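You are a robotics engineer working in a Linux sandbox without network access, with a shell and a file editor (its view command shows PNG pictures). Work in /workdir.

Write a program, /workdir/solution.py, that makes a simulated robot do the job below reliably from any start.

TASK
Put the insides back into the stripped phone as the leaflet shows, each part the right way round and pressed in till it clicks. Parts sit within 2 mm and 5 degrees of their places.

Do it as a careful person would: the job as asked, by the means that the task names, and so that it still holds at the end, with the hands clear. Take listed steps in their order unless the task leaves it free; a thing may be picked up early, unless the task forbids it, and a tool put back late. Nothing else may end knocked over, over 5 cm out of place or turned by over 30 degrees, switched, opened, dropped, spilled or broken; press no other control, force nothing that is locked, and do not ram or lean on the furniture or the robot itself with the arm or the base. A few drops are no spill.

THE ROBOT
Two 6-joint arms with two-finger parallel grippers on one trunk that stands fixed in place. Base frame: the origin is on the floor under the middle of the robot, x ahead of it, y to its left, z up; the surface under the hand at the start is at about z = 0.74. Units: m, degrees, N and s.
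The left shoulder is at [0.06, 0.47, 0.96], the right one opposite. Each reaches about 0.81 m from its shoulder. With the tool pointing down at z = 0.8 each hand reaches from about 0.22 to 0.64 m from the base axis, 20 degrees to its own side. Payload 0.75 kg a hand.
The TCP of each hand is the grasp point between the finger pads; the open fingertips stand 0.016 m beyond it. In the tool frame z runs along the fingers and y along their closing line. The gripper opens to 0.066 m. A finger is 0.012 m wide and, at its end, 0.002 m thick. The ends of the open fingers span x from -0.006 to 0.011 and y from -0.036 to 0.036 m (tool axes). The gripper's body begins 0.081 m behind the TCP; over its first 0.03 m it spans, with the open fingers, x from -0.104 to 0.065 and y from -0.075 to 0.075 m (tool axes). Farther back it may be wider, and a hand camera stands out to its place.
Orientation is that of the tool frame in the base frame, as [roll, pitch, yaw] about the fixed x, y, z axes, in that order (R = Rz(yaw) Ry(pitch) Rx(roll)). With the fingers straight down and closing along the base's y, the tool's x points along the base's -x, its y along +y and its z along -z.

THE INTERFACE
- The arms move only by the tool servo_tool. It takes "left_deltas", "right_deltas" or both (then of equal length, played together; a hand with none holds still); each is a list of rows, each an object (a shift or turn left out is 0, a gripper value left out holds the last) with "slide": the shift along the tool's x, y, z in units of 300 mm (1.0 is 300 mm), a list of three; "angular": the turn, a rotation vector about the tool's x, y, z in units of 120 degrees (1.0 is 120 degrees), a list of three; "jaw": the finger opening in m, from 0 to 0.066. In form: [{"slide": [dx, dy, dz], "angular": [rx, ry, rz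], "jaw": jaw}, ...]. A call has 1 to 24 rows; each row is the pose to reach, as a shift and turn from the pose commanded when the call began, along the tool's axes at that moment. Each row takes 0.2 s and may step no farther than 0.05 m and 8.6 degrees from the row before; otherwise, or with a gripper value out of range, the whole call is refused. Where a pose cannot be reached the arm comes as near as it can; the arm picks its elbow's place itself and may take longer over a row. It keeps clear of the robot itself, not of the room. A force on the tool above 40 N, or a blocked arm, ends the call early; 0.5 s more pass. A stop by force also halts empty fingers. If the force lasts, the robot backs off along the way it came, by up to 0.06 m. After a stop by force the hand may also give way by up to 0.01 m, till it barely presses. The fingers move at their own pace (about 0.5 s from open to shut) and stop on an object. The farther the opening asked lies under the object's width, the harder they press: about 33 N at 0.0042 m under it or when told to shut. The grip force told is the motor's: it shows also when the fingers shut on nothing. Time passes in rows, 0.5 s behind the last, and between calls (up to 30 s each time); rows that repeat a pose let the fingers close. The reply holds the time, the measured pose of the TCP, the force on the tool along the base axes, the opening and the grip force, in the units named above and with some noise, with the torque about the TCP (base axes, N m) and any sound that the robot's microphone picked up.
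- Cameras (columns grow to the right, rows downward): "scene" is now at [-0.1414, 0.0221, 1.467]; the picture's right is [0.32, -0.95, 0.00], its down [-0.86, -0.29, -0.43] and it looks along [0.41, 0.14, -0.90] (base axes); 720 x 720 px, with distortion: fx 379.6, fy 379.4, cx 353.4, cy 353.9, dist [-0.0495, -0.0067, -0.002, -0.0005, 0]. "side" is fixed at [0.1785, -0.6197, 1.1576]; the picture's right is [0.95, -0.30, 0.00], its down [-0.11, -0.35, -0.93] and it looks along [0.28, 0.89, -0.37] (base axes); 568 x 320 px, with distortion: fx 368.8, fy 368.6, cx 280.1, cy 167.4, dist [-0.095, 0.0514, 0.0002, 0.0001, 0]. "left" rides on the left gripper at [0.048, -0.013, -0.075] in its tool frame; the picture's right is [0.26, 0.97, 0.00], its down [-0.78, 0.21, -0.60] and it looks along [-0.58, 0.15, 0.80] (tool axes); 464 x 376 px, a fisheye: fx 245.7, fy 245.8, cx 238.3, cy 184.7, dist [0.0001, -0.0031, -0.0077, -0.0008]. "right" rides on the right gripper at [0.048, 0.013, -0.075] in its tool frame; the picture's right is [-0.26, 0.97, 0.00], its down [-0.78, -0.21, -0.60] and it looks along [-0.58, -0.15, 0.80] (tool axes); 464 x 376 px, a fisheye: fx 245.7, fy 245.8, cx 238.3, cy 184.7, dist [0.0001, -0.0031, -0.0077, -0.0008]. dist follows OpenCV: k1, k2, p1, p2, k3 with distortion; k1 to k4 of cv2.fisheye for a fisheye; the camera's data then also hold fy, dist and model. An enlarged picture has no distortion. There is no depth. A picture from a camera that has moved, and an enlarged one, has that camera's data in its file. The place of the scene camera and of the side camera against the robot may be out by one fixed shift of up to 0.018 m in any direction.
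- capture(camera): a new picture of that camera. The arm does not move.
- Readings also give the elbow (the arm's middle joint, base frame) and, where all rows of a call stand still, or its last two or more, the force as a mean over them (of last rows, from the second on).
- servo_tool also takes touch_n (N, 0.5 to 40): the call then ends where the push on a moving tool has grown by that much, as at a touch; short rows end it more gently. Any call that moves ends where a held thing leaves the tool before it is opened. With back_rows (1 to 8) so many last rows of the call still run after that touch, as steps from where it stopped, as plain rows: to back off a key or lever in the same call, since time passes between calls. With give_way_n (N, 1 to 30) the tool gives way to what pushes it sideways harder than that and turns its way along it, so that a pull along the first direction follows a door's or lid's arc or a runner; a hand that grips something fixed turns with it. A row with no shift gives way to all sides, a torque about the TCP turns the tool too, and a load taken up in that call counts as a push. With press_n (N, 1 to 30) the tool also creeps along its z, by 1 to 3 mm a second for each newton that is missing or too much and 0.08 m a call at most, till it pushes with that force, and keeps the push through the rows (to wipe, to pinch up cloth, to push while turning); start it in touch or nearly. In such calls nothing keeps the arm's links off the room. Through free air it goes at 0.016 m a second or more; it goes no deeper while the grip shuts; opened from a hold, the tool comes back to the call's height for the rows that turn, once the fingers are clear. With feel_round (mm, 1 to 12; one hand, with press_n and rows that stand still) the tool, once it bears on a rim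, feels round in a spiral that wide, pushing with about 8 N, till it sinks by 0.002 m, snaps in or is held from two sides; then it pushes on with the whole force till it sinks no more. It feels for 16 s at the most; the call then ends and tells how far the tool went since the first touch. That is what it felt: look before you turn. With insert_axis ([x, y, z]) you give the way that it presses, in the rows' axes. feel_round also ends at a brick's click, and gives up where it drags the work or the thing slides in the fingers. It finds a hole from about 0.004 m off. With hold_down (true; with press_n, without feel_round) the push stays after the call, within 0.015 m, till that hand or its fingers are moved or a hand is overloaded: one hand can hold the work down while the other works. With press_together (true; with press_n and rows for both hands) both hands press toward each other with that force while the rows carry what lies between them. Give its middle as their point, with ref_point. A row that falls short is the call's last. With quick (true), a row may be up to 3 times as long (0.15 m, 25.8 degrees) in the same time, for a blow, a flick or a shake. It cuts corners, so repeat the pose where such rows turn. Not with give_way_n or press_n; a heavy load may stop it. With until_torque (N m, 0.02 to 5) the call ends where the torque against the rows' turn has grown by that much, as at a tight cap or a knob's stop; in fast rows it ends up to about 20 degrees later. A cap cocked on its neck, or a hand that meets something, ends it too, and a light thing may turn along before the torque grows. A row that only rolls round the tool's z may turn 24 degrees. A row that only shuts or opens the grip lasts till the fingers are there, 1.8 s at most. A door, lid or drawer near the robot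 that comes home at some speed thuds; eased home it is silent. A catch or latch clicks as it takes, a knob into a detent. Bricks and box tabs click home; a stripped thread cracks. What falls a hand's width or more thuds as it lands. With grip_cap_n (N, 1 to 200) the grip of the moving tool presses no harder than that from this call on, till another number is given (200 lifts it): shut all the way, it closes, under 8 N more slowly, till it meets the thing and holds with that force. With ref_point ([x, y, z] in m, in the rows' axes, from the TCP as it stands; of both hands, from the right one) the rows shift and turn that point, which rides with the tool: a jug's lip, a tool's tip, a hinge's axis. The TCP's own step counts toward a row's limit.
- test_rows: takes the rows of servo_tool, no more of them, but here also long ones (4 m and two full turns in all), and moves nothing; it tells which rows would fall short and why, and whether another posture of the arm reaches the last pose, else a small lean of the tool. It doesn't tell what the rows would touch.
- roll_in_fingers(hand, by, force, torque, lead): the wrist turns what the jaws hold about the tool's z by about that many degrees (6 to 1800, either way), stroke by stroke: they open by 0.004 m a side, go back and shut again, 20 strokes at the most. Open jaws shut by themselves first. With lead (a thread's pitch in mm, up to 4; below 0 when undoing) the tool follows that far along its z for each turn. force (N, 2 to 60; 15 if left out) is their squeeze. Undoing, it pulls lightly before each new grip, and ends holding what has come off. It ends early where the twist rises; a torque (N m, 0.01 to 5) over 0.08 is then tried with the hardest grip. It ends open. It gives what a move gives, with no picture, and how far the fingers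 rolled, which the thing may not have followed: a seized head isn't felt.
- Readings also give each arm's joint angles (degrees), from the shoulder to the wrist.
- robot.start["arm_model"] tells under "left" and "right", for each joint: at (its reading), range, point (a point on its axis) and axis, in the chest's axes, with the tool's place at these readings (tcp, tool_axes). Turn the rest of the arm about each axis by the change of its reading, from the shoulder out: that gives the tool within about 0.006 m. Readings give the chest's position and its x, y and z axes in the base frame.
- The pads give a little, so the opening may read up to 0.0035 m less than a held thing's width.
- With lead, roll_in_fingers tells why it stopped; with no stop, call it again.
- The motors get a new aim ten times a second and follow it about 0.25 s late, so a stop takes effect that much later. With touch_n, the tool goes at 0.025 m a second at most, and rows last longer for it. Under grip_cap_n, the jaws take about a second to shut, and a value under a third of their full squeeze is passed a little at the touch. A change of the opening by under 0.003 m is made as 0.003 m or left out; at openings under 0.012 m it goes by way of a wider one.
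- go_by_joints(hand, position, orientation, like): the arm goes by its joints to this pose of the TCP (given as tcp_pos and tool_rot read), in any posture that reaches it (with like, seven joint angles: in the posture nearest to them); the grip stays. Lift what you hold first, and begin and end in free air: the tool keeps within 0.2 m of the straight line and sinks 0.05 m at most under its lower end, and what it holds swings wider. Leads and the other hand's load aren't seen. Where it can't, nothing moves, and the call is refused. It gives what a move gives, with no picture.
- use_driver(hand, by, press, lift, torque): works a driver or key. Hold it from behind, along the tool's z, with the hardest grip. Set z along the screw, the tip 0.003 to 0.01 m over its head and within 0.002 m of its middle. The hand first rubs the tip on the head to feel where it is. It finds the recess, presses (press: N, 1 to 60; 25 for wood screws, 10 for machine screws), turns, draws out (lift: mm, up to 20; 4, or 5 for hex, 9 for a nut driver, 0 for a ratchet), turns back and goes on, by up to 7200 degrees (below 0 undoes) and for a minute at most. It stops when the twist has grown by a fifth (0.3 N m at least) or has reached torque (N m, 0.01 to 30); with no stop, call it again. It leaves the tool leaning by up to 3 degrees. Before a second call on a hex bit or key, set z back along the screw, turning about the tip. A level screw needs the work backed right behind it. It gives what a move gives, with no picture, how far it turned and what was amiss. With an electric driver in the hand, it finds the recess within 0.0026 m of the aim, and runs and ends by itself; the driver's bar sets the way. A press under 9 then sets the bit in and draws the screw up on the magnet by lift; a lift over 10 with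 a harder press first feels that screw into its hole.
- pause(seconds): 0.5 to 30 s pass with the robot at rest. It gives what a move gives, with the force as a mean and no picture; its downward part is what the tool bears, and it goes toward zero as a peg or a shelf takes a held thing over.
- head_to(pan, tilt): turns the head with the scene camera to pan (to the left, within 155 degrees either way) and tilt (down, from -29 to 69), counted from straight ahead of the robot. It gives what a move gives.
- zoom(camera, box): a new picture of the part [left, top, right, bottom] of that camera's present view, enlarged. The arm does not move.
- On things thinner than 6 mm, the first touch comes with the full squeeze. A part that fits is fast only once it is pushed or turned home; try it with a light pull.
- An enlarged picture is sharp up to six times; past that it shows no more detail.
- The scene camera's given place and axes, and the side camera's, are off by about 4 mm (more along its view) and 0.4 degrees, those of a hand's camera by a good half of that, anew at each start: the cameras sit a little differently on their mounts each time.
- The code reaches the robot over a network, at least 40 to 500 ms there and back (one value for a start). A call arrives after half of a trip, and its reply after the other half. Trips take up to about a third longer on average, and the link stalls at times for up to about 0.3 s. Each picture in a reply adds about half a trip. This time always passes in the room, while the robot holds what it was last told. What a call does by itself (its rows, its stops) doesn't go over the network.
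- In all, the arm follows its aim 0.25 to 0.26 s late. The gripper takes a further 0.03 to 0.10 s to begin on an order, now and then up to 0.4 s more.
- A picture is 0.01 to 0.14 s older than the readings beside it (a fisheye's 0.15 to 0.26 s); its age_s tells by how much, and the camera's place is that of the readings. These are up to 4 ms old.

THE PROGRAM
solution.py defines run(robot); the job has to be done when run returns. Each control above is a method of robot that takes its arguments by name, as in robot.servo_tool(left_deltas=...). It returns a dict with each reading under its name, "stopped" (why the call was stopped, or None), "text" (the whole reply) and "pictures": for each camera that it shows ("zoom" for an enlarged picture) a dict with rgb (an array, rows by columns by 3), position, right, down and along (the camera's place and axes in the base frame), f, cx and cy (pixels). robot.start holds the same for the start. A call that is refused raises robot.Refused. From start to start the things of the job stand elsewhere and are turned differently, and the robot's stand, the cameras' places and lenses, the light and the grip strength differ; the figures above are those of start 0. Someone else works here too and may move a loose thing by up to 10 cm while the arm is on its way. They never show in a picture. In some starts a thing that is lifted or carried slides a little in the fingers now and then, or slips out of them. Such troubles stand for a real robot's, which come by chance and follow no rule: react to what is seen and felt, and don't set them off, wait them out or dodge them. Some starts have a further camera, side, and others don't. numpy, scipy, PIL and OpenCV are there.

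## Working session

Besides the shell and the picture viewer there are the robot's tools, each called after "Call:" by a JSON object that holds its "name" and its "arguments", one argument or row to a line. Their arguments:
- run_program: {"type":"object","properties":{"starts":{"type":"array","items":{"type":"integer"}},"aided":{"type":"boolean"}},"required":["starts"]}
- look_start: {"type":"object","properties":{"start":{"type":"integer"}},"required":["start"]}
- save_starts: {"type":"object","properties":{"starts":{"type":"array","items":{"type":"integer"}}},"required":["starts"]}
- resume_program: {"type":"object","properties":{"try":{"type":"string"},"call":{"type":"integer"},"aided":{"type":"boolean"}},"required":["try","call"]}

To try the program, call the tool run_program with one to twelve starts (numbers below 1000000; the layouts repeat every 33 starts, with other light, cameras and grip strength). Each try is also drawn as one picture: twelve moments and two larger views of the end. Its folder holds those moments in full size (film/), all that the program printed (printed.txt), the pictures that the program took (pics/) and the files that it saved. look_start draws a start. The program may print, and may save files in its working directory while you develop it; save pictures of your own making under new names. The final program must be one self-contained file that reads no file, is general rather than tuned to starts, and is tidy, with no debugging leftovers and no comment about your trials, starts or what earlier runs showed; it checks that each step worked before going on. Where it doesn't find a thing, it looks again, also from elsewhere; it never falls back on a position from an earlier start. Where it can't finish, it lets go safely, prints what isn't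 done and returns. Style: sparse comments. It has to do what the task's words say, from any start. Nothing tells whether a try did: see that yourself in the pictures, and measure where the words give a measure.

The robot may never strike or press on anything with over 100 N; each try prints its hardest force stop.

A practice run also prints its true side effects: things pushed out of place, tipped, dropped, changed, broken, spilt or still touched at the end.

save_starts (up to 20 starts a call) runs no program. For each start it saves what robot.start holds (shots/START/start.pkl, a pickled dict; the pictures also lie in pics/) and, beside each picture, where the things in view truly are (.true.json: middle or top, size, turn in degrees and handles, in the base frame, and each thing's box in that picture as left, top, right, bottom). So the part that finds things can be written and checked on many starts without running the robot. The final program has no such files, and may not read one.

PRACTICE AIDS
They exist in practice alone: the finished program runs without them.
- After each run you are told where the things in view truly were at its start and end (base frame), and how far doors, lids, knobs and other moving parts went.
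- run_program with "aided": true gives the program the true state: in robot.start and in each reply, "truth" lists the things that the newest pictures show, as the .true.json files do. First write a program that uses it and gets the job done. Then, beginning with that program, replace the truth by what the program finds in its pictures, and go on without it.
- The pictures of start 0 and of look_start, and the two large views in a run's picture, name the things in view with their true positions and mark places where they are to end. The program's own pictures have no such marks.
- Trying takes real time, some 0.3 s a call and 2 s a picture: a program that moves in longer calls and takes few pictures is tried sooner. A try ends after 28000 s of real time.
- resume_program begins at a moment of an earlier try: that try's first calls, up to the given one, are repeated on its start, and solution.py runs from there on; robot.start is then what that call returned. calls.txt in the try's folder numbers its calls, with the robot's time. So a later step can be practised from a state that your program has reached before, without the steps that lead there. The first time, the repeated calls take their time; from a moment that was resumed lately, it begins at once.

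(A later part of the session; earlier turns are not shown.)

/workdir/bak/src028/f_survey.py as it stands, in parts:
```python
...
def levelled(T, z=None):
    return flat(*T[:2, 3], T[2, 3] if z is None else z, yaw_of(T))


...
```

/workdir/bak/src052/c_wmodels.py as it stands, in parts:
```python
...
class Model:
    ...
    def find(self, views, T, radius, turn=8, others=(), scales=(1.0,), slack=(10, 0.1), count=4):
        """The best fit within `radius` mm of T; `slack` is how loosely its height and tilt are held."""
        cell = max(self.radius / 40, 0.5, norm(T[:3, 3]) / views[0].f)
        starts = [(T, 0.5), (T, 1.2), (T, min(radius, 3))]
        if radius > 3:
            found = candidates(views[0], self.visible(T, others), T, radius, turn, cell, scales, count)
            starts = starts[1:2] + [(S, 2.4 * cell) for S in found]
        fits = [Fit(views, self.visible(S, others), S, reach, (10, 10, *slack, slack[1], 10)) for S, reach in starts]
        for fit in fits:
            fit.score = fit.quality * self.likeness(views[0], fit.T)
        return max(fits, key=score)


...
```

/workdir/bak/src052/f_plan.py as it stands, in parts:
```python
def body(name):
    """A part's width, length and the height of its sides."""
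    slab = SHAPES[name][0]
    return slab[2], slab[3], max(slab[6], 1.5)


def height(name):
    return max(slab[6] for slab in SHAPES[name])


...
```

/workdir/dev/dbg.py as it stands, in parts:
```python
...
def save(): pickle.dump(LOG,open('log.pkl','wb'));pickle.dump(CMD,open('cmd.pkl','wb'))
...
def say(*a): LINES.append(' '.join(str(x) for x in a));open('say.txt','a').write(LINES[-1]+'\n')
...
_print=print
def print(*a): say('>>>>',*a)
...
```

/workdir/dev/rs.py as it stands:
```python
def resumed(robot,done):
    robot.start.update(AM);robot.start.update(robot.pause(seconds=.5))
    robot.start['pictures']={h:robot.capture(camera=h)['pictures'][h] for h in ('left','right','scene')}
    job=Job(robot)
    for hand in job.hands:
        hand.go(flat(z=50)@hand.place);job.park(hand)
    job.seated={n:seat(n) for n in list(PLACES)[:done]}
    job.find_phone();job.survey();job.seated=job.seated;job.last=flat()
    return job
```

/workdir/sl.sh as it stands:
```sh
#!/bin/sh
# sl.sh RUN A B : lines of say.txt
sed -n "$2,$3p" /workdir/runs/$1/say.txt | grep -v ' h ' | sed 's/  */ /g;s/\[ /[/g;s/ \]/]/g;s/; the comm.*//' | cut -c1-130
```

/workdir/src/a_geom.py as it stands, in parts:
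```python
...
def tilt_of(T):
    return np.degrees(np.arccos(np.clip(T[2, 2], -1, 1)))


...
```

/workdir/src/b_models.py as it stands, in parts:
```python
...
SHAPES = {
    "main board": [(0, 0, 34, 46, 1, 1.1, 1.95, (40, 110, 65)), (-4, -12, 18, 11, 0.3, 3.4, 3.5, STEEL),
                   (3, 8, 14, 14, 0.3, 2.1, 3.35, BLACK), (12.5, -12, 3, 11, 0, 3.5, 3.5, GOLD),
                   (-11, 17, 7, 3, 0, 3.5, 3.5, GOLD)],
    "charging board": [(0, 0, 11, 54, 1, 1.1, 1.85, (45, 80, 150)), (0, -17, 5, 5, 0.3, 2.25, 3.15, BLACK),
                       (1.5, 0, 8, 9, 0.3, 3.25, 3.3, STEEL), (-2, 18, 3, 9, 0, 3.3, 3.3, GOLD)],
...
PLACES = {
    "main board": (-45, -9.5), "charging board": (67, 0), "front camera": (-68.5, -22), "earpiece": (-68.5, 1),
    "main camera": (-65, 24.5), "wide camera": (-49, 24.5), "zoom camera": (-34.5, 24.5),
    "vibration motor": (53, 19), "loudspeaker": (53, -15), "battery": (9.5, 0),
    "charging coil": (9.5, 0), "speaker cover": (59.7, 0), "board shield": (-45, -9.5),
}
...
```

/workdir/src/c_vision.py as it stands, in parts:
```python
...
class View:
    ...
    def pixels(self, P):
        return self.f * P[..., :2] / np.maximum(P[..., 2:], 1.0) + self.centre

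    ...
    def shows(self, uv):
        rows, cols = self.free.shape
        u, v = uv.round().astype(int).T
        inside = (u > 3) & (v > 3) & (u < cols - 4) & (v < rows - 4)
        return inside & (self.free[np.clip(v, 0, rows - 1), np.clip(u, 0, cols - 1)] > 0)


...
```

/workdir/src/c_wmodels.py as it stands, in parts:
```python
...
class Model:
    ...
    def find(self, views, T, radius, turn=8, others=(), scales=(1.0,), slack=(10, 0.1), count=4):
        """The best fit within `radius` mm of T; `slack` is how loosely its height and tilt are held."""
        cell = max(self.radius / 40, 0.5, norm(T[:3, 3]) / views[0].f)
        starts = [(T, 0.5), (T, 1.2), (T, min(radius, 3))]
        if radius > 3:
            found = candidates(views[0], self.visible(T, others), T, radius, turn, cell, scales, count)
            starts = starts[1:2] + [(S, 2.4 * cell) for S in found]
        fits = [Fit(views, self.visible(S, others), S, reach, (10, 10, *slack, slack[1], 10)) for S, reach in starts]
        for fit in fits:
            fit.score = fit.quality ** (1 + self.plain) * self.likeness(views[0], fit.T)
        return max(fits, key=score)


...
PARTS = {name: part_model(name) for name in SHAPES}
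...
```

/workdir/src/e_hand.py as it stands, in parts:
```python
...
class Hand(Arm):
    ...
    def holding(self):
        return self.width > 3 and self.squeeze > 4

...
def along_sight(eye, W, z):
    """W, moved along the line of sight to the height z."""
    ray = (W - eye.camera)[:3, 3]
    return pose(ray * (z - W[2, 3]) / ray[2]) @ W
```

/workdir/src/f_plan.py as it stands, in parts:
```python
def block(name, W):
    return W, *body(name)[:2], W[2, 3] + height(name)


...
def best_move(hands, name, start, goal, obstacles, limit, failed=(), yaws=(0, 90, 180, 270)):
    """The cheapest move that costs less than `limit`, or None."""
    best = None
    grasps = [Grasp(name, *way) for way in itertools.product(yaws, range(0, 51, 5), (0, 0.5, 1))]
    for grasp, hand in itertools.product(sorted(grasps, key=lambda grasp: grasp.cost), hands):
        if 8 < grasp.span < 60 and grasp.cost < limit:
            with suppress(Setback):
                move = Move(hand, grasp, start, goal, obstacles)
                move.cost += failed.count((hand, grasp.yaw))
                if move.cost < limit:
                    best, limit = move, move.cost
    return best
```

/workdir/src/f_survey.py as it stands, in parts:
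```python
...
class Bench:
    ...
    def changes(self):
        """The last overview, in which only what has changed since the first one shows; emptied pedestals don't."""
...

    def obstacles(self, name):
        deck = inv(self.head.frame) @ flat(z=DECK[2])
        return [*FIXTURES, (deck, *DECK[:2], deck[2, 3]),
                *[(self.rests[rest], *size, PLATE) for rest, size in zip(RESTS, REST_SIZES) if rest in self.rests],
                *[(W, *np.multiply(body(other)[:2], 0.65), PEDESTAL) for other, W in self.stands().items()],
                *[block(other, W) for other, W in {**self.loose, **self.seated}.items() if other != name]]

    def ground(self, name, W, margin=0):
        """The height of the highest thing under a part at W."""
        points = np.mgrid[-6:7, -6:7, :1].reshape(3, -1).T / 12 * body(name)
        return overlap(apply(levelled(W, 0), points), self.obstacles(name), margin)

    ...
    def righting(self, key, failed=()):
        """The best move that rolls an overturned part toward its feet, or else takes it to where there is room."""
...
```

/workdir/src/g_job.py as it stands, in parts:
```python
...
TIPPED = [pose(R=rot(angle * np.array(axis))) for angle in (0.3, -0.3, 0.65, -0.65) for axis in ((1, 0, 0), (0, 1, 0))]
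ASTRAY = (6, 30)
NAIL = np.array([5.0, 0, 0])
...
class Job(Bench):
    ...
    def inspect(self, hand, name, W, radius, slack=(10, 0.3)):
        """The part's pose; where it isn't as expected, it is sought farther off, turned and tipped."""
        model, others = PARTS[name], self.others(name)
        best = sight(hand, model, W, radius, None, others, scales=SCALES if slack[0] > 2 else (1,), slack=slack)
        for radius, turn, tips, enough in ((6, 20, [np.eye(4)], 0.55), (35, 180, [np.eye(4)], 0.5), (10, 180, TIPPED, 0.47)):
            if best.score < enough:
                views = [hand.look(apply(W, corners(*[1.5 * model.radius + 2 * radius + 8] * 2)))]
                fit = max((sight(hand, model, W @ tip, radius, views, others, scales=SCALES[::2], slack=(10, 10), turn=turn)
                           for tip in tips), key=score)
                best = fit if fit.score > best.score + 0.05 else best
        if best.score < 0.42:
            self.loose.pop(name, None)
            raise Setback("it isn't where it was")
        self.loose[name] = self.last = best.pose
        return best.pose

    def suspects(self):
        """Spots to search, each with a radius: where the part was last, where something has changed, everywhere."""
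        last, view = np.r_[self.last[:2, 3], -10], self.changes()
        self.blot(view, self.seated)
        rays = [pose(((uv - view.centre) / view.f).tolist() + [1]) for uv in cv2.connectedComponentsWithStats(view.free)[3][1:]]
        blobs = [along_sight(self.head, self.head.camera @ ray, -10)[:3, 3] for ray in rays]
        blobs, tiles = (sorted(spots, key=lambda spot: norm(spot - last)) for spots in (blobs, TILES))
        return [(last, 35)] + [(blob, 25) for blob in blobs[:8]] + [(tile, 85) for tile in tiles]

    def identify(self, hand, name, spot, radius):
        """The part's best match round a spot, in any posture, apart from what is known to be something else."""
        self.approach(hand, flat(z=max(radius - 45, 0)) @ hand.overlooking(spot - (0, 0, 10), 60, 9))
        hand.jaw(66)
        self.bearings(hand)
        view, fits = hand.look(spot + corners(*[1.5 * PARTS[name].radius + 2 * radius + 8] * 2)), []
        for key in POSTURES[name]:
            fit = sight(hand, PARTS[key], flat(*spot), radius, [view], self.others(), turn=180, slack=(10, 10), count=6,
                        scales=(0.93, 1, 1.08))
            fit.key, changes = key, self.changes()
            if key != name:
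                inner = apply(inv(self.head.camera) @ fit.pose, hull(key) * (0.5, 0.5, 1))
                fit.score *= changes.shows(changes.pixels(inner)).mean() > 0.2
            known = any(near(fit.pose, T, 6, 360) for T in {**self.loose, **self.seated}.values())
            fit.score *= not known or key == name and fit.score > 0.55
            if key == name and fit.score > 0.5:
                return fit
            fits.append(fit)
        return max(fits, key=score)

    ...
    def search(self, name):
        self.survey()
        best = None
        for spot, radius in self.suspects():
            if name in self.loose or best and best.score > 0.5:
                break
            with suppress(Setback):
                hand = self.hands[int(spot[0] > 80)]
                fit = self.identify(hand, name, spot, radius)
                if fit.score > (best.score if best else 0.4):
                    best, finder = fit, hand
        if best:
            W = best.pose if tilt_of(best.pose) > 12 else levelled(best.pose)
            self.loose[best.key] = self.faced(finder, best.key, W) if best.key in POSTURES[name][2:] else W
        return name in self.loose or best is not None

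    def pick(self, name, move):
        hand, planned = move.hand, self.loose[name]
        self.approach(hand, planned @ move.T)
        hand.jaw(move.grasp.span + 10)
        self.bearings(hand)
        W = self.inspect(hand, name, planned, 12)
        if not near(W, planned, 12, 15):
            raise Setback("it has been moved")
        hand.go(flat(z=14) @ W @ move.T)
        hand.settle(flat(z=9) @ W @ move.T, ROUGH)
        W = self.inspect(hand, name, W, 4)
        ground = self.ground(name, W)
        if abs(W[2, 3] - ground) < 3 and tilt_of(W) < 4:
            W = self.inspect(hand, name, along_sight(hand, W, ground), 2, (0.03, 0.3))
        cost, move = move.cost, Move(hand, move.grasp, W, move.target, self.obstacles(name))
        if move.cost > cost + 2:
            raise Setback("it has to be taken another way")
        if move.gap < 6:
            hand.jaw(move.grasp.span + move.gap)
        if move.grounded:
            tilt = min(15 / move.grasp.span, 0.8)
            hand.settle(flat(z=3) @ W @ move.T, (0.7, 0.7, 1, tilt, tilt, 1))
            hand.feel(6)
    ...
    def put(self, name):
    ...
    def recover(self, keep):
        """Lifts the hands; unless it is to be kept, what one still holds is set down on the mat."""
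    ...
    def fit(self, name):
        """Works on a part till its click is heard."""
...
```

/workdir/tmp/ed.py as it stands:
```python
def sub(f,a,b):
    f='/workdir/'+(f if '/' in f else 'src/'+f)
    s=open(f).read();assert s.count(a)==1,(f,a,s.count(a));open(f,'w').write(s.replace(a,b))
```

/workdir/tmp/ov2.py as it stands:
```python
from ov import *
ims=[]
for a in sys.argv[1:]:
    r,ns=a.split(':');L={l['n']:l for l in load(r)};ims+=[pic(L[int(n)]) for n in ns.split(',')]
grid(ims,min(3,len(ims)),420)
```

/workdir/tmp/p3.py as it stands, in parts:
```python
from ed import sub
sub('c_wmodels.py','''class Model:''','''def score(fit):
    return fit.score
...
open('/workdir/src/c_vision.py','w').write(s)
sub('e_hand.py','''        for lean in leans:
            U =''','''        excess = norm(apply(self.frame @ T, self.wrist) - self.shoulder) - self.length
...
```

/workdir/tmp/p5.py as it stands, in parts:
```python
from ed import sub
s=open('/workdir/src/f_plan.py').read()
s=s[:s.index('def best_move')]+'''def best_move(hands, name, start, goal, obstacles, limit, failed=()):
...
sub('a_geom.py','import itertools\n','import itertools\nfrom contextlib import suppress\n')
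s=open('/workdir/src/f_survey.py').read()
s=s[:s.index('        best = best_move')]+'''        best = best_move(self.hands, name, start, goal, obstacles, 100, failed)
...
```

```bash
cd /workdir; ./sl.sh 058_start78 1 400 | grep -v '^ F' | head -70
```

```text
## PICK front camera l yaw0 lean10 sk0 ti0 off0 h1.0 gap10 cost0.0 to [-68. -22. 6.] roll0 call 0 real 27
 calib 0.87 [-46.49 -14.12 94.18]
 v12 l long r64 s0.95 [-7.57 -14.5 -11.1 -1.51 -1.97 3.65]
 v13 l phone r23 s0.92 [-0.43 -3.54 1.25 -1.13 -1.38 -0.64]
 v14 l phone r14 s0.94 [1.4 -0.64 0.61 0.25 -0.6 0.02]
 v15 l long r18 s0.93 [0.19 0.04 -0.54 -0.03 0.16 -0.04]
 v16 l front r12 s0.10 [1.77 1.13 -13.79 0.08 -0.05 -1.79]
 v17 l front r6 s0.12 [3.25 1.44 -17.36 2.59 -10.46 -1.4]
 v18 l front r35 s0.26 [-36.13 2.08 1.56 -4.96 2.01 -179.71]
 v19 l front r10 s0.12 [3.17 -6.07 -16.2 16.54 -10.21 -177.87]
 v19 l front r10 s0.12 [11.61 -0.74 -23.52 0.12 0.32 177.92]
 v19 l front r10 s0.13 [3.05 2.91 -16.83 -14.41 -1.11 174.38]
 v19 l front r10 s0.10 [-8.13 0.99 -6.52 2.02 5.94 -2.01]
 v19 l front r10 s0.13 [2.95 -7.85 -13.75 14.01 3.94 -173.9]
 v19 l front r10 s0.09 [-7.31 -4.62 2.9 -7.41 1.31 176.43]
 v19 l front r10 s0.13 [3.01 8.41 -14.62 6.87 -7.41 -7.83]
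 v19 l front r10 s0.12 [-2.33 -0.26 -3.36 -10.43 22.93 0.7]
>>>> front camera: it isn't where it was
 v23 l long r16 s0.95 [0.41 -0.52 0.15 0.11 0.11 0.01]
 v24 l front r35 s0.25 [-37.4 0.04 11.53 -7.65 4.28 -174.07]
 v24 l fr-bac r35 s0.14 [-35.16 -0.17 3.32 8.22 -7.19 6.49]
 v24 l fr-sid r35 s0.76 [-20.54 0.65 -3.81 2.44 11.41 -135.12]
 v24 l fr-end r35 s0.53 [-21.46 -0.03 -2.62 6.32 0.45 44.55]
 v25 l long r16 s0.95 [-0.83 0.28 -0.18 -0.27 -0.01 0.02]
 v26 l front r6 s0.45 [0.99 0.23 1.05 -1.85 1.35 178.92]
 v27 l long r15 s0.95 [1.24 -1.07 0.04 -0.01 0.02 -0.05]
 v28 l front r6 s0.16 [1.1 -2.24 -1.4 -1.25 -1.64 -1.48]
## PICK ('front camera', 'side') l yaw180 lean40 sk0 ti0 off0 h6.4 gap10 G cost3.3 to [25. -105. -18.] roll0 call 0 real 128
 v29 l long r16 s0.89 [-0.47 -0.27 -0.33 -0.03 0.04 0.06]
 v30 l fr-sid r12 s0.74 [1.91 1.05 -4.68 0.05 0.31 -0.01]
 v31 l fr-sid r4 s0.54 [-0.6 0.34 2.57 -0.07 -0.13 0.18]
 v32 l fr-sid r6 s0.56 [-0.52 -0.16 2.16 -3.18 -0.15 -0.35]
 v33 l fr-sid r2 s0.52 [0.01 -0.01 -0. -0.05 -0.13 -0.03]
 v34 l fr-sid r6 s0.52 [0.19 -0.56 -1.07 -3.15 -0.03 -0.52]
>>>> front camera: it has to be taken another way
## PICK ('front camera', 'side') l yaw180 lean40 sk0 ti0 off0 h7.9 gap2 G cost8.8 to [25. -105. -18.] roll0 call 0 real 164
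 v35 l long r15 s0.89 [0.01 -0.14 -0.24 -0.08 0. 0.11]
 v36 l fr-sid r12 s0.73 [0.73 -0.42 -3.35 0.02 0.28 -0.17]
 v37 l fr-sid r4 s0.56 [-0.54 0.29 2.73 -0.04 -0.19 0.15]
 v38 l fr-sid r2 s0.61 [0.02 -0.01 -0. -0.04 -0.16 -0.]
 feel [-246.64 -39.49 -8.3]
 v39 l fr-sid r2 s0.43 [0. -0.19 -0. -0.04 0.01 0.02]
 v40 l fr-sid r6 s0.44 [0.16 -0.7 -0.85 -2.97 0.26 -0.6]
 v41 l fr-sid r35 s0.33 [0.74 -0.66 -4.53 -2.52 6.3 -178.88]
 v42 l fr-sid r10 s0.50 [0.09 -0.34 -0.32 0.18 27.31 177.82]
 v42 l fr-sid r10 s0.24 [-5.44 1.1 6.09 -7.77 3.27 178.67]
 v42 l fr-sid r10 s0.47 [0.14 -1.61 -1.17 0.91 -8.71 177.54]
 v42 l fr-sid r10 s0.47 [4.07 -0.66 -1.36 15.9 -4.47 -178.81]
 v42 l fr-sid r10 s0.46 [-0.2 2.48 -0.32 6.32 2.94 7.46]
 v42 l fr-sid r10 s0.14 [-3.71 -0.76 -2.09 -1.97 5.22 175.85]
 v42 l fr-sid r10 s0.44 [0.02 -1.78 -1.35 22.61 1.06 -2.7]
 v42 l fr-sid r10 s0.27 [4.06 -0.21 -1.68 -13.66 -0.62 -179.35]
>>>> front camera: the fingers aren't round it
## PICK ('front camera', 'side') l yaw0 lean40 sk0 ti0 off0 h8.2 gap2 G cost30.4 to [25. -105. -17.] roll70 call 0 real 227
 v43 l long r15 s0.88 [0.15 0.19 -0.12 -0.01 0.01 -0.04]
 v44 l fr-sid r12 s0.73 [-0.36 0.15 -3.03 -0.01 -0.25 -0.1]
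 v45 l fr-sid r4 s0.56 [0.6 -0.44 2.75 0.02 0.15 0.1]
 v46 l fr-sid r2 s0.58 [-0.02 0.01 -0. 0.01 0.19 0.]
 feel [-246.73 -36.37 -8.23]
 v47 l fr-sid r2 s0.52 [-0.28 0.39 -0. 0.02 0.03 0.04]
 v48 l fr-sid r6 s0.52 [-0.53 1.1 -1.35 3.65 -0.4 -0.78]
 grip 15.1 13.0
 !! call 0 t 695.9 [] stopped (left hand): the held thing left the tool
>>>> front camera: stopped (left hand): the held thing left the tool
 v52 l long r15 s0.95 [0.37 -0.24 0.36 0.12 0.03 -0.05]
 v53 l front r35 s0.70 [5.81 2.49 -8.39 -2.98 -4.5 40.95]
## PICK front camera l yaw90 lean10 sk0 ti0 off1 h3.2 gap2 G cost24.0 to [-68. -22. 6.] roll0 call 0 real 294
 v54 l long r15 s0.95 [0.04 -0.79 -0.16 -0.01 -0.15 0.03]
 v55 l front r12 s0.71 [-1.82 1.31 3.63 -0.03 0.08 0.92]
 v56 l front r4 s0.72 [0.12 -0.06 0.05 -0.07 -0. -0.08]
```

```bash
cd /workdir; ./sl.sh 058_start78 71 400 | grep -v '^ F' | head -24; cd tmp; python3 ov2.py 058_start78:24,26,38,47,53,56
```

```text
 v23 l long r16 s0.95 [0.41 -0.52 0.15 0.11 0.11 0.01]
 v24 l front r35 s0.25 [-37.4 0.04 11.53 -7.65 4.28 -174.07]
 v24 l fr-bac r35 s0.14 [-35.16 -0.17 3.32 8.22 -7.19 6.49]
 v24 l fr-sid r35 s0.76 [-20.54 0.65 -3.81 2.44 11.41 -135.12]
 v24 l fr-end r35 s0.53 [-21.46 -0.03 -2.62 6.32 0.45 44.55]
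 v25 l long r16 s0.95 [-0.83 0.28 -0.18 -0.27 -0.01 0.02]
 v26 l front r6 s0.45 [0.99 0.23 1.05 -1.85 1.35 178.92]
 v27 l long r15 s0.95 [1.24 -1.07 0.04 -0.01 0.02 -0.05]
 v28 l front r6 s0.16 [1.1 -2.24 -1.4 -1.25 -1.64 -1.48]
## PICK ('front camera', 'side') l yaw180 lean40 sk0 ti0 off0 h6.4 gap10 G cost3.3 to [25. -105. -18.] roll0 call 0 real 128
 v29 l long r16 s0.89 [-0.47 -0.27 -0.33 -0.03 0.04 0.06]
 v30 l fr-sid r12 s0.74 [1.91 1.05 -4.68 0.05 0.31 -0.01]
 v31 l fr-sid r4 s0.54 [-0.6 0.34 2.57 -0.07 -0.13 0.18]
 v32 l fr-sid r6 s0.56 [-0.52 -0.16 2.16 -3.18 -0.15 -0.35]
 v33 l fr-sid r2 s0.52 [0.01 -0.01 -0. -0.05 -0.13 -0.03]
 v34 l fr-sid r6 s0.52 [0.19 -0.56 -1.07 -3.15 -0.03 -0.52]
>>>> front camera: it has to be taken another way
## PICK ('front camera', 'side') l yaw180 lean40 sk0 ti0 off0 h7.9 gap2 G cost8.8 to [25. -105. -18.] roll0 call 0 real 164
 v35 l long r15 s0.89 [0.01 -0.14 -0.24 -0.08 0. 0.11]
 v36 l fr-sid r12 s0.73 [0.73 -0.42 -3.35 0.02 0.28 -0.17]
 v37 l fr-sid r4 s0.56 [-0.54 0.29 2.73 -0.04 -0.19 0.15]
 v38 l fr-sid r2 s0.61 [0.02 -0.01 -0. -0.04 -0.16 -0.]
 feel [-246.64 -39.49 -8.3]
 v39 l fr-sid r2 s0.43 [0. -0.19 -0. -0.04 0.01 0.02]
```

View /workdir/tmp/m.png

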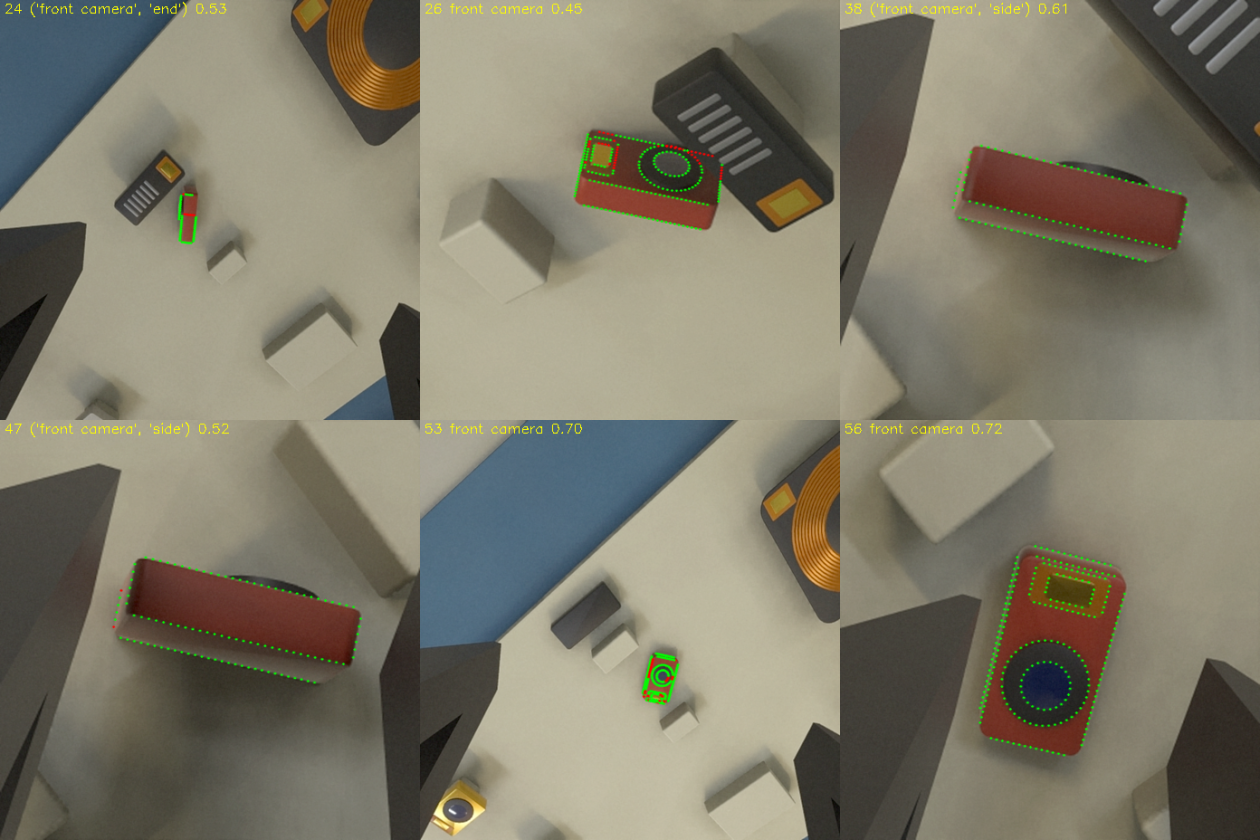

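```bash
cd /workdir/tmp && python3 - <<'E'
from ed import sub
sub('f_plan.py','if 8 < grasp.span < 60 and','if 3 < grasp.span < 60 and')
sub('e_hand.py','return self.width > 3 and','return self.width > 1.5 and')
sub('f_plan.py','''def block(name, W):
    return W, *body(name)[:2], W[2, 3] + height(name)''','''def block(name, W, berth=0):
    return W, *np.add(body(name)[:2], 2 * berth), W[2, 3] + height(name) + berth''')
sub('f_survey.py','def obstacles(self, name):','def obstacles(self, name, berth=2):')
sub('f_survey.py','''                *[block(other, W) for other, W in {**self.loose, **self.seated}.items() if other != name]]''','''                *[block(other, W) for other, W in self.seated.items()],
                *[block(other, W, berth) for other, W in self.loose.items() if other != name]]''')
sub('f_survey.py','points), self.obstacles(name), margin)','points), self.obstacles(name, 0), margin)')
sub('c_wmodels.py','fit.quality ** (1 + self.plain) * self','fit.quality * self')
sub('g_job.py','fit.score *= changes.shows(changes.pixels(inner)).mean() > 0.2','fit.score *= fit.quality * (changes.shows(changes.pixels(inner)).mean() > 0.2)')
sub('g_job.py','''        for radius, turn, tips, enough in ((6, 20, [np.eye(4)], 0.55), (35, 180, [np.eye(4)], 0.5), (10, 180, TIPPED, 0.47)):
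''','''        for radius, turn, tips, enough in WIDER[:1] if model.plain else WIDER:
''')
sub('g_job.py','''ASTRAY =''','''WIDER = ((6, 20, [np.eye(4)], 0.55), (35, 180, [np.eye(4)], 0.5), (10, 180, TIPPED, 0.47))
ASTRAY =''')
sub('g_job.py','''        W = self.inspect(hand, name, planned, 12)
''','''        W = self.resting(hand, name, self.inspect(hand, name, planned, 12))
''')
sub('g_job.py','''        W = self.inspect(hand, name, W, 4)
        ground = self.ground(name, W)
        if abs(W[2, 3] - ground) < 3 and tilt_of(W) < 4:
            W = self.inspect(hand, name, along_sight(hand, W, ground), 2, (0.03, 0.3))
''','''        W = self.inspect(hand, name, self.resting(hand, name, self.inspect(hand, name, W, 4)), 2, (0.03, 0.3))
''')
sub('g_job.py','''    def suspects(self):''','''    def resting(self, eye, name, W):
        """W, moved along the line of sight onto what lies under it, if that is about where it was seen."""
        plain = PARTS[name].plain
        for z in W[2, 3] + np.array([0, 3, -3, 6, -6] if plain else [0]):
            ground = self.ground(name, along_sight(eye, W, z))
            if abs(z - ground) < 3 and tilt_of(W) < (13 if plain else 4):
                return along_sight(eye, levelled(W) if plain else W, ground)
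        return W

    def suspects(self):''')
sub('g_job.py','''                if fit.score > (best.score if best else 0.4):
                    best, finder = fit, hand
        if best:
            W = best.pose if tilt_of(best.pose) > 12 else levelled(best.pose)
''','''                if fit.score > (best.score if best else 0.4):
                    best, finder = fit, hand
                    W = self.resting(hand, fit.key, fit.pose if tilt_of(fit.pose) > 12 else levelled(fit.pose))
        if best:
''')
E
python3 pl.py 12 16 27; cd ..; cat > dev/e22.py <<'E'
def run(robot):
    global rolls
    job=resumed(robot,0);good=rolls
    try:
      for name in PLACES:
        rolls=lambda *a:[(s,105,0) for s in (0,90,180,270)]+[(s,80,3) for s in (0,180) if (name,'side') in SHAPES]
        try:
            m=job.righting(name);job.pick(name,m);job.put(name)
        except Setback as e: print('sabotage',e);job.recover(False)
        rolls=good;say('#### now fit',name)
        last=job.last
        class D(dict):
            def get(s,k,d=None): return dict.get(s,k,last)
        job.loose=D(job.loose)
        ok=job.fit(name);_print(name,ok,end='; ')
        if not ok: job.recover(False)
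    finally: save()
E
./mk.sh dev/dbg.py dev/am.py dev/rs.py dev/e22.py
```

```text
12 58  chbo:r-90/30/o0=2>[-18]l-90/20/o0=2 vimo:r-90/15/o3=0>[-18]l-90/20/o0=1 baba:r0/20/o0=1>[-18]l180/10/o0=0 spco:r-0/10/o0=0>[-6]l180/30/o6=2
16 67  chbo:r-90/40/o21/T16=9 wica:l-90/30/o3=3 vimo:r-90/25/o3=1>[-18]l-90/40/o6/T25=9 lolo:r-90/40/o11/T20=8 baba:r0/20/o0=1>[-18]l180/40/o26/T10=12 chco:l-90/35/o17=3 spco:r-90/35/o22/T20=11
27 44  chbo:r-92/40/o10/S6=4>[-18]l-90/30/o10/T8=6 vimo:r-90/35/o0=2>[-18]l-90/40/o6/T4=4 baba:r-0/25/o0=1>[-18]l180/35/o13=3 spco:r-0/20/o0=0>[-6]l-90/40/o11=3
```

Call:
{"name": "resume_program", "arguments": {
  "try": "052_start78",
  "call": 1
}}

```text
start 78: the program crashed; ended at 795 s after 759 calls; force stops 0; side effects: ph port is still touched; picture: runs/059_start78/film.png
truly, at the start (base frame, m): main board middle [0.394, 0.291, 0.765], turned -85.0 degrees; charging board middle [0.466, -0.045, 0.765], turned -92.0 degrees; earpiece middle [0.387, 0.376, 0.766], turned -85.0 degrees; front camera middle [0.39, 0.341, 0.766], turned -85.0 degrees; main camera middle [0.315, 0.275, 0.767], turned -85.0 degrees; wide camera middle [0.308, 0.365, 0.767], turned -85.0 degrees; zoom camera middle [0.312, 0.32, 0.767], turned 5.0 degrees; loudspeaker middle [0.385, -0.045, 0.765], turned -92.0 degrees; vibration motor middle [0.384, -0.09, 0.765], turned -2.0 degrees; phone battery middle [0.463, -0.119, 0.766], turned -92.0 degrees; board shield middle [0.474, 0.297, 0.764], turned -85.0 degrees; speaker cover middle [0.383, -0.134, 0.764], turned -92.0 degrees; charging coil middle [0.468, 0.367, 0.764], turned -85.0 degrees; stripped phone frame middle [0.432, 0.118, 0.774], turned -88.0 degrees; short parts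 rest middle [0.429, -0.092, 0.757], turned -92.0 degrees; long parts rest middle [0.391, 0.327, 0.757], turned -85.0 degrees
truly, at the end (base frame, m): main board middle [0.313, 0.105, 0.752], turned -175.0 degrees; charging board middle [0.311, -0.469, 0.986], turned 87.0 degrees; earpiece middle [0.314, 0.301, 0.758], turned -175.0 degrees; front camera middle [0.39, 0.341, 0.766], turned -85.0 degrees; main camera middle [0.329, 0.091, 0.758], turned -83.0 degrees; wide camera middle [0.308, 0.365, 0.767], turned -85.0 degrees; zoom camera middle [0.311, 0.322, 0.767], turned 5.0 degrees; loudspeaker middle [0.385, -0.045, 0.765], turned -92.0 degrees; vibration motor middle [0.384, -0.09, 0.765], turned -2.0 degrees; phone battery middle [0.463, -0.119, 0.766], turned -92.0 degrees; board shield middle [0.474, 0.297, 0.764], turned -85.0 degrees; speaker cover middle [0.383, -0.134, 0.764], turned -92.0 degrees; charging coil middle [0.468, 0.367, 0.764], turned -85.0 degrees; stripped phone frame middle [0.432, 0.118, 0.774], turned -88.0 degrees; short parts rest middle [0.429, -0.092, 0.757], turned -92.0 degrees; long parts rest middle [0.391, 0.327, 0.757], turned -85.0 degrees
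main board False; charging board False; front camera False; earpiece False; Traceback (most recent call last):
  File "<frozen runpy>", line 203, in _run_module_as_main
  File "<frozen runpy>", line 88, in _run_code
  File "solution.py", line 1549, in run
    m=job.righting(name);job.pick(name,m);job.put(name)
                                          ~~~~~~~^^^^^^
  File "solution.py", line 1499, in g
    if after: after(self,r,*a)
              ~~~~~^^^^^^^^^^^
  File "solution.py", line 1521, in <lambda>
    wrapm(Job,'put',after=lambda s,r,n:say('  == released',tw(inv(s.move.target)@s.loose[n]),'call',CALLS[0]))
                                                                                 ~~~~~~~^^^
KeyError: 'main camera'
```

```bash
cd /workdir; cat > pk.sh <<'E'
#!/bin/sh
# pk.sh RUN : picks and setbacks with line numbers
grep -n '## PICK\|>>>>\|####' /workdir/runs/$1*/say.txt | sed "s/## PICK //;s/ call.*//;s/  */ /g;s/\[ /[/g;s/ \]/]/g;s/; the comm.*//;s/[(),']//g;s/ sk0//;s/ ti0//;s/ off0//;s/ gap10//;s/ roll0//;s/\. / /g" | cut -c1-110
E
chmod +x pk.sh; ./pk.sh 059
```

```text
34:main board l yaw90 lean35 off17 h-0.8 cost2.5 to [25 -105 5.] roll105
46:>>>> sabotage it found no way there; nothing moved
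47:>>>> left hand: it found no way there; nothing moved
48:#### now fit main board
49:>>>> main board: it found no way there; nothing moved
50:>>>> main board: it found no way there; nothing moved
51:>>>> main board: it found no way there; nothing moved
52:>>>> left hand: it found no way there; nothing moved
53:>>>> main board: it found no way there; nothing moved
54:>>>> left hand: it found no way there; nothing moved
55:>>>> main board: it found no way there; nothing moved
56:>>>> left hand: it found no way there; nothing moved
57:>>>> main board: it found no way there; nothing moved
58:>>>> left hand: it found no way there; nothing moved
59:>>>> main board: it found no way there; nothing moved
60:>>>> left hand: it found no way there; nothing moved
61:>>>> main board: it found no way there; nothing moved
62:>>>> left hand: it found no way there; nothing moved
63:>>>> main board: it found no way there; nothing moved
64:>>>> left hand: it found no way there; nothing moved
65:>>>> main board: it found no way there; nothing moved
66:>>>> left hand: it found no way there; nothing moved
67:>>>> main board: it found no way there; nothing moved
68:>>>> left hand: it found no way there; nothing moved
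69:>>>> main board: it found no way there; nothing moved
70:>>>> left hand: it found no way there; nothing moved
71:>>>> main board: it found no way there; nothing moved
72:>>>> left hand: it found no way there; nothing moved
73:>>>> main board: it found no way there; nothing moved
74:>>>> left hand: it found no way there; nothing moved
75:>>>> main board: it found no way there; nothing moved
76:>>>> left hand: it found no way there; nothing moved
77:>>>> main board: it found no way there; nothing moved
78:>>>> left hand: it found no way there; nothing moved
79:>>>> main board: it found no way there; nothing moved
80:>>>> left hand: it found no way there; nothing moved
81:>>>> main board: it found no way there; nothing moved
82:>>>> left hand: it found no way there; nothing moved
83:>>>> main board: it found no way there; nothing moved
84:>>>> left hand: it found no way there; nothing moved
85:>>>> main board: it found no way there; nothing moved
86:>>>> left hand: it found no way there; nothing moved
87:>>>> main board: it found no way there; nothing moved
88:>>>> left hand: it found no way there; nothing moved
89:>>>> main board: it found no way there; nothing moved
90:>>>> left hand: it found no way there; nothing moved
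91:>>>> main board: it found no way there; nothing moved
92:>>>> left hand: it found no way there; nothing moved
93:>>>> main board: it found no way there; nothing moved
94:>>>> left hand: it found no way there; nothing moved
95:>>>> main board: it found no way there; nothing moved
96:>>>> left hand: it found no way there; nothing moved
97:>>>> main board: it found no way there; nothing moved
98:>>>> left hand: it found no way there; nothing moved
99:>>>> main board: it found no way there; nothing moved
100:>>>> left hand: it found no way there; nothing moved
101:>>>> main board: it found no way there; nothing moved
102:>>>> left hand: it found no way there; nothing moved
103:>>>> main board: it found no way there; nothing moved
104:>>>> left hand: it found no way there; nothing moved
105:>>>> main board: it found no way there; nothing moved
106:>>>> left hand: it found no way there; nothing moved
107:>>>> left hand: it found no way there; nothing moved
108:charging board r yaw270 lean35 off10 h-0.9 cost2.6 to [25 -105 8.] roll105
121:>>>> sabotage it found no way there; nothing moved
122:>>>> left hand: it found no way there; nothing moved
123:>>>> right hand: out of reach
124:#### now fit charging board
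125:>>>> charging board: it found no way there; nothing moved
126:>>>> charging board: it found no way there; nothing moved
127:>>>> charging board: it found no way there; nothing moved
128:>>>> left hand: it found no way there; nothing moved
129:>>>> right hand: out of reach
130:>>>> charging board: it found no way there; nothing moved
131:>>>> left hand: it found no way there; nothing moved
132:>>>> right hand: out of reach
133:>>>> charging board: it found no way there; nothing moved
134:>>>> left hand: it found no way there; nothing moved
135:>>>> right hand: out of reach
136:>>>> charging board: it found no way there; nothing moved
137:>>>> left hand: it found no way there; nothing moved
138:>>>> right hand: out of reach
139:>>>> charging board: it found no way there; nothing moved
140:>>>> left hand: it found no way there; nothing moved
141:>>>> right hand: out of reach
142:>>>> charging board: it found no way there; nothing moved
143:>>>> left hand: it found no way there; nothing moved
144:>>>> right hand: out of reach
145:>>>> charging board: it found no way there; nothing moved
146:>>>> left hand: it found no way there; nothing moved
147:>>>> right hand: out of reach
148:>>>> charging board: it found no way there; nothing moved
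149:>>>> left hand: it found no way there; nothing moved
150:>>>> right hand: out of reach
151:>>>> charging board: it found no way there; nothing moved
152:>>>> left hand: it found no way there; nothing moved
153:>>>> right hand: out of reach
154:>>>> charging board: it found no way there; nothing moved
155:>>>> left hand: it found no way there; nothing moved
156:>>>> right hand: out of reach
157:>>>> charging board: it found no way there; nothing moved
158:>>>> left hand: it found no way there; nothing moved
159:>>>> right hand: out of reach
160:>>>> charging board: it found no way there; nothing moved
161:>>>> left hand: it found no way there; nothing moved
162:>>>> right hand: out of reach
163:>>>> charging board: it found no way there; nothing moved
164:>>>> left hand: it found no way there; nothing moved
165:>>>> right hand: out of reach
166:>>>> charging board: it found no way there; nothing moved
167:>>>> left hand: it found no way there; nothing moved
168:>>>> right hand: out of reach
169:>>>> charging board: it found no way there; nothing moved
170:>>>> left hand: it found no way there; nothing moved
171:>>>> right hand: out of reach
172:>>>> charging board: it found no way there; nothing moved
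173:>>>> left hand: it found no way there; nothing moved
174:>>>> right hand: out of reach
175:>>>> charging board: it found no way there; nothing moved
176:>>>> left hand: it found no way there; nothing moved
177:>>>> right hand: out of reach
178:>>>> charging board: it found no way there; nothing moved
179:>>>> left hand: it found no way there; nothing moved
180:>>>> right hand: out of reach
181:>>>> charging board: it found no way there; nothing moved
182:>>>> left hand: it found no way there; nothing moved
183:>>>> right hand: out of reach
184:>>>> charging board: it found no way there; nothing moved
185:>>>> left hand: it found no way there; nothing moved
186:>>>> right hand: out of reach
187:>>>> charging board: it found no way there; nothing moved
188:>>>> left hand: it found no way there; nothing moved
189:>>>> right hand: out of reach
190:>>>> charging board: it found no way there; nothing moved
191:>>>> left hand: it found no way there; nothing moved
192:>>>> right hand: out of reach
193:>>>> charging board: it found no way there; nothing moved
194:>>>> left hand: it found no way there; nothing moved
195:>>>> right hand: out of reach
196:>>>> charging board: it found no way there; nothing moved
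197:>>>> left hand: it found no way there; nothing moved
198:>>>> right hand: out of reach
199:>>>> charging board: it found no way there; nothing moved
200:>>>> left hand: it found no way there; nothing moved
201:>>>> right hand: out of reach
202:>>>> charging board: it found no way there; nothing moved
203:>>>> left hand: it found no way there; nothing moved
204:>>>> right hand: out of reach
205:>>>> charging board: it found no way there; nothing moved
206:>>>> left hand: it found no way there; nothing moved
207:>>>> right hand: out of reach
208:>>>> charging board: it found no way there; nothing moved
209:>>>> left hand: it found no way there; nothing moved
210:>>>> right hand: out of reach
211:>>>> left hand: it found no way there; nothing moved
212:>>>> right hand: out of reach
213:front camera l yaw0 lean30 h1.2 cost1.5 to [25 -105 -14.] roll80
226:>>>> sabotage it isnt where it was
228:>>>> right hand: it found no way there; nothing moved
229:#### now fit front camera
230:>>>> front camera: it found no way there; nothing moved
231:>>>> front camera: it found no way there; nothing moved
232:>>>> front camera: it found no way there; nothing moved
233:>>>> right hand: it found no way there; nothing moved
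234:>>>> front camera: it found no way there; nothing moved
235:>>>> right hand: it found no way there; nothing moved
236:>>>> front camera: it found no way there; nothing moved
237:>>>> right hand: it found no way there; nothing moved
238:>>>> front camera: it found no way there; nothing moved
239:>>>> right hand: it found no way there; nothing moved
240:>>>> front camera: it found no way there; nothing moved
241:>>>> right hand: it found no way there; nothing moved
242:>>>> front camera: it found no way there; nothing moved
243:>>>> right hand: it found no way there; nothing moved
244:>>>> front camera: it found no way there; nothing moved
245:>>>> right hand: it found no way there; nothing moved
246:>>>> front camera: it found no way there; nothing moved
247:>>>> right hand: it found no way there; nothing moved
248:>>>> front camera: it found no way there; nothing moved
249:>>>> right hand: it found no way there; nothing moved
250:>>>> front camera: it found no way there; nothing moved
251:>>>> right hand: it found no way there; nothing moved
252:>>>> front camera: it found no way there; nothing moved
253:>>>> right hand: it found no way there; nothing moved
254:>>>> front camera: it found no way there; nothing moved
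255:>>>> right hand: it found no way there; nothing moved
256:>>>> front camera: it found no way there; nothing moved
257:>>>> right hand: it found no way there; nothing moved
258:>>>> front camera: it found no way there; nothing moved
259:>>>> right hand: it found no way there; nothing moved
260:>>>> front camera: it found no way there; nothing moved
261:>>>> right hand: it found no way there; nothing moved
262:>>>> front camera: it found no way there; nothing moved
263:>>>> right hand: it found no way there; nothing moved
264:>>>> front camera: it found no way there; nothing moved
265:>>>> right hand: it found no way there; nothing moved
266:>>>> front camera: it found no way there; nothing moved
267:>>>> right hand: it found no way there; nothing moved
268:>>>> front camera: it found no way there; nothing moved
269:>>>> right hand: it found no way there; nothing moved
270:>>>> front camera: it found no way there; nothing moved
271:>>>> right hand: it found no way there; nothing moved
272:>>>> front camera: it found no way there; nothing moved
273:>>>> right hand: it found no way there; nothing moved
274:>>>> front camera: it found no way there; nothing moved
275:>>>> right hand: it found no way there; nothing moved
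276:>>>> front camera: it found no way there; nothing moved
277:>>>> right hand: it found no way there; nothing moved
278:>>>> front camera: it found no way there; nothing moved
279:>>>> right hand: it found no way there; nothing moved
280:>>>> front camera: it found no way there; nothing moved
281:>>>> right hand: it found no way there; nothing moved
282:>>>> front camera: it found no way there; nothing moved
283:>>>> right hand: it found no way there; nothing moved
284:>>>> front camera: it found no way there; nothing moved
285:>>>> right hand: it found no way there; nothing moved
286:>>>> front camera: it found no way there; nothing moved
287:>>>> right hand: it found no way there; nothing moved
288:>>>> right hand: it found no way there; nothing moved
289:earpiece l yaw90 lean45 off5 h1.4 cost4.3 to [25 -105 -7.] roll105
297:>>>> sabotage it found no way there; nothing moved
298:>>>> left hand: it found no way there; nothing moved
299:>>>> right hand: it found no way there; nothing moved
300:#### now fit earpiece
301:>>>> earpiece: it found no way there; nothing moved
302:>>>> earpiece: it found no way there; nothing moved
303:>>>> earpiece: it found no way there; nothing moved
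304:>>>> left hand: it found no way there; nothing moved
305:>>>> right hand: it found no way there; nothing moved
306:>>>> earpiece: it found no way there; nothing moved
307:>>>> left hand: it found no way there; nothing moved
308:>>>> right hand: it found no way there; nothing moved
309:>>>> earpiece: it found no way there; nothing moved
310:>>>> left hand: it found no way there; nothing moved
311:>>>> right hand: it found no way there; nothing moved
312:>>>> earpiece: it found no way there; nothing moved
313:>>>> left hand: it found no way there; nothing moved
314:>>>> right hand: it found no way there; nothing moved
315:>>>> earpiece: it found no way there; nothing moved
316:>>>> left hand: it found no way there; nothing moved
317:>>>> right hand: it found no way there; nothing moved
318:>>>> earpiece: it found no way there; nothing moved
319:>>>> left hand: it found no way there; nothing moved
320:>>>> right hand: it found no way there; nothing moved
321:>>>> earpiece: it found no way there; nothing moved
322:>>>> left hand: it found no way there; nothing moved
323:>>>> right hand: it found no way there; nothing moved
324:>>>> earpiece: it found no way there; nothing moved
325:>>>> left hand: it found no way there; nothing moved
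326:>>>> right hand: it found no way there; nothing moved
327:>>>> earpiece: it found no way there; nothing moved
328:>>>> left hand: it found no way there; nothing moved
329:>>>> right hand: it found no way there; nothing moved
330:>>>> earpiece: it found no way there; nothing moved
331:>>>> left hand: it found no way there; nothing moved
332:>>>> right hand: it found no way there; nothing moved
333:>>>> earpiece: it found no way there; nothing moved
334:>>>> left hand: it found no way there; nothing moved
335:>>>> right hand: it found no way there; nothing moved
336:>>>> earpiece: it found no way there; nothing moved
337:>>>> left hand: it found no way there; nothing moved
338:>>>> right hand: it found no way there; nothing moved
339:>>>> earpiece: it found no way there; nothing moved
340:>>>> left hand: it found no way there; nothing moved
341:>>>> right hand: it found no way there; nothing moved
342:>>>> earpiece: it found no way there; nothing moved
343:>>>> left hand: it found no way there; nothing moved
344:>>>> right hand: it found no way there; nothing moved
345:>>>> earpiece: it found no way there; nothing moved
346:>>>> left hand: it found no way there; nothing moved
347:>>>> right hand: it found no way there; nothing moved
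348:>>>> earpiece: it found no way there; nothing moved
349:>>>> left hand: it found no way there; nothing moved
350:>>>> right hand: it found no way there; nothing moved
351:>>>> earpiece: it found no way there; nothing moved
352:>>>> left hand: it found no way there; nothing moved
353:>>>> right hand: it found no way there; nothing moved
354:>>>> earpiece: it found no way there; nothing moved
355:>>>> left hand: it found no way there; nothing moved
356:>>>> right hand: it found no way there; nothing moved
357:>>>> earpiece: it found no way there; nothing moved
358:>>>> left hand: it found no way there; nothing moved
359:>>>> right hand: it found no way there; nothing moved
360:>>>> earpiece: it found no way there; nothing moved
361:>>>> left hand: it found no way there; nothing moved
362:>>>> right hand: it found no way there; nothing moved
363:>>>> earpiece: it found no way there; nothing moved
364:>>>> left hand: it found no way there; nothing moved
365:>>>> right hand: it found no way there; nothing moved
366:>>>> earpiece: it found no way there; nothing moved
367:>>>> left hand: it found no way there; nothing moved
368:>>>> right hand: it found no way there; nothing moved
369:>>>> earpiece: it found no way there; nothing moved
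370:>>>> left hand: it found no way there; nothing moved
371:>>>> right hand: it found no way there; nothing moved
372:>>>> earpiece: it found no way there; nothing moved
373:>>>> left hand: it found no way there; nothing moved
374:>>>> right hand: it found no way there; nothing moved
375:>>>> earpiece: it found no way there; nothing moved
376:>>>> left hand: it found no way there; nothing moved
377:>>>> right hand: it found no way there; nothing moved
378:>>>> earpiece: it found no way there; nothing moved
379:>>>> left hand: it found no way there; nothing moved
380:>>>> right hand: it found no way there; nothing moved
381:>>>> earpiece: it found no way there; nothing moved
382:>>>> left hand: it found no way there; nothing moved
383:>>>> right hand: it found no way there; nothing moved
384:>>>> earpiece: it found no way there; nothing moved
385:>>>> left hand: it found no way there; nothing moved
386:>>>> right hand: it found no way there; nothing moved
387:>>>> left hand: it found no way there; nothing moved
388:>>>> right hand: it found no way there; nothing moved
389:main camera l yaw0 lean40 off2 h1.9 cost2.8 to [25 -105 -11.] roll80
```

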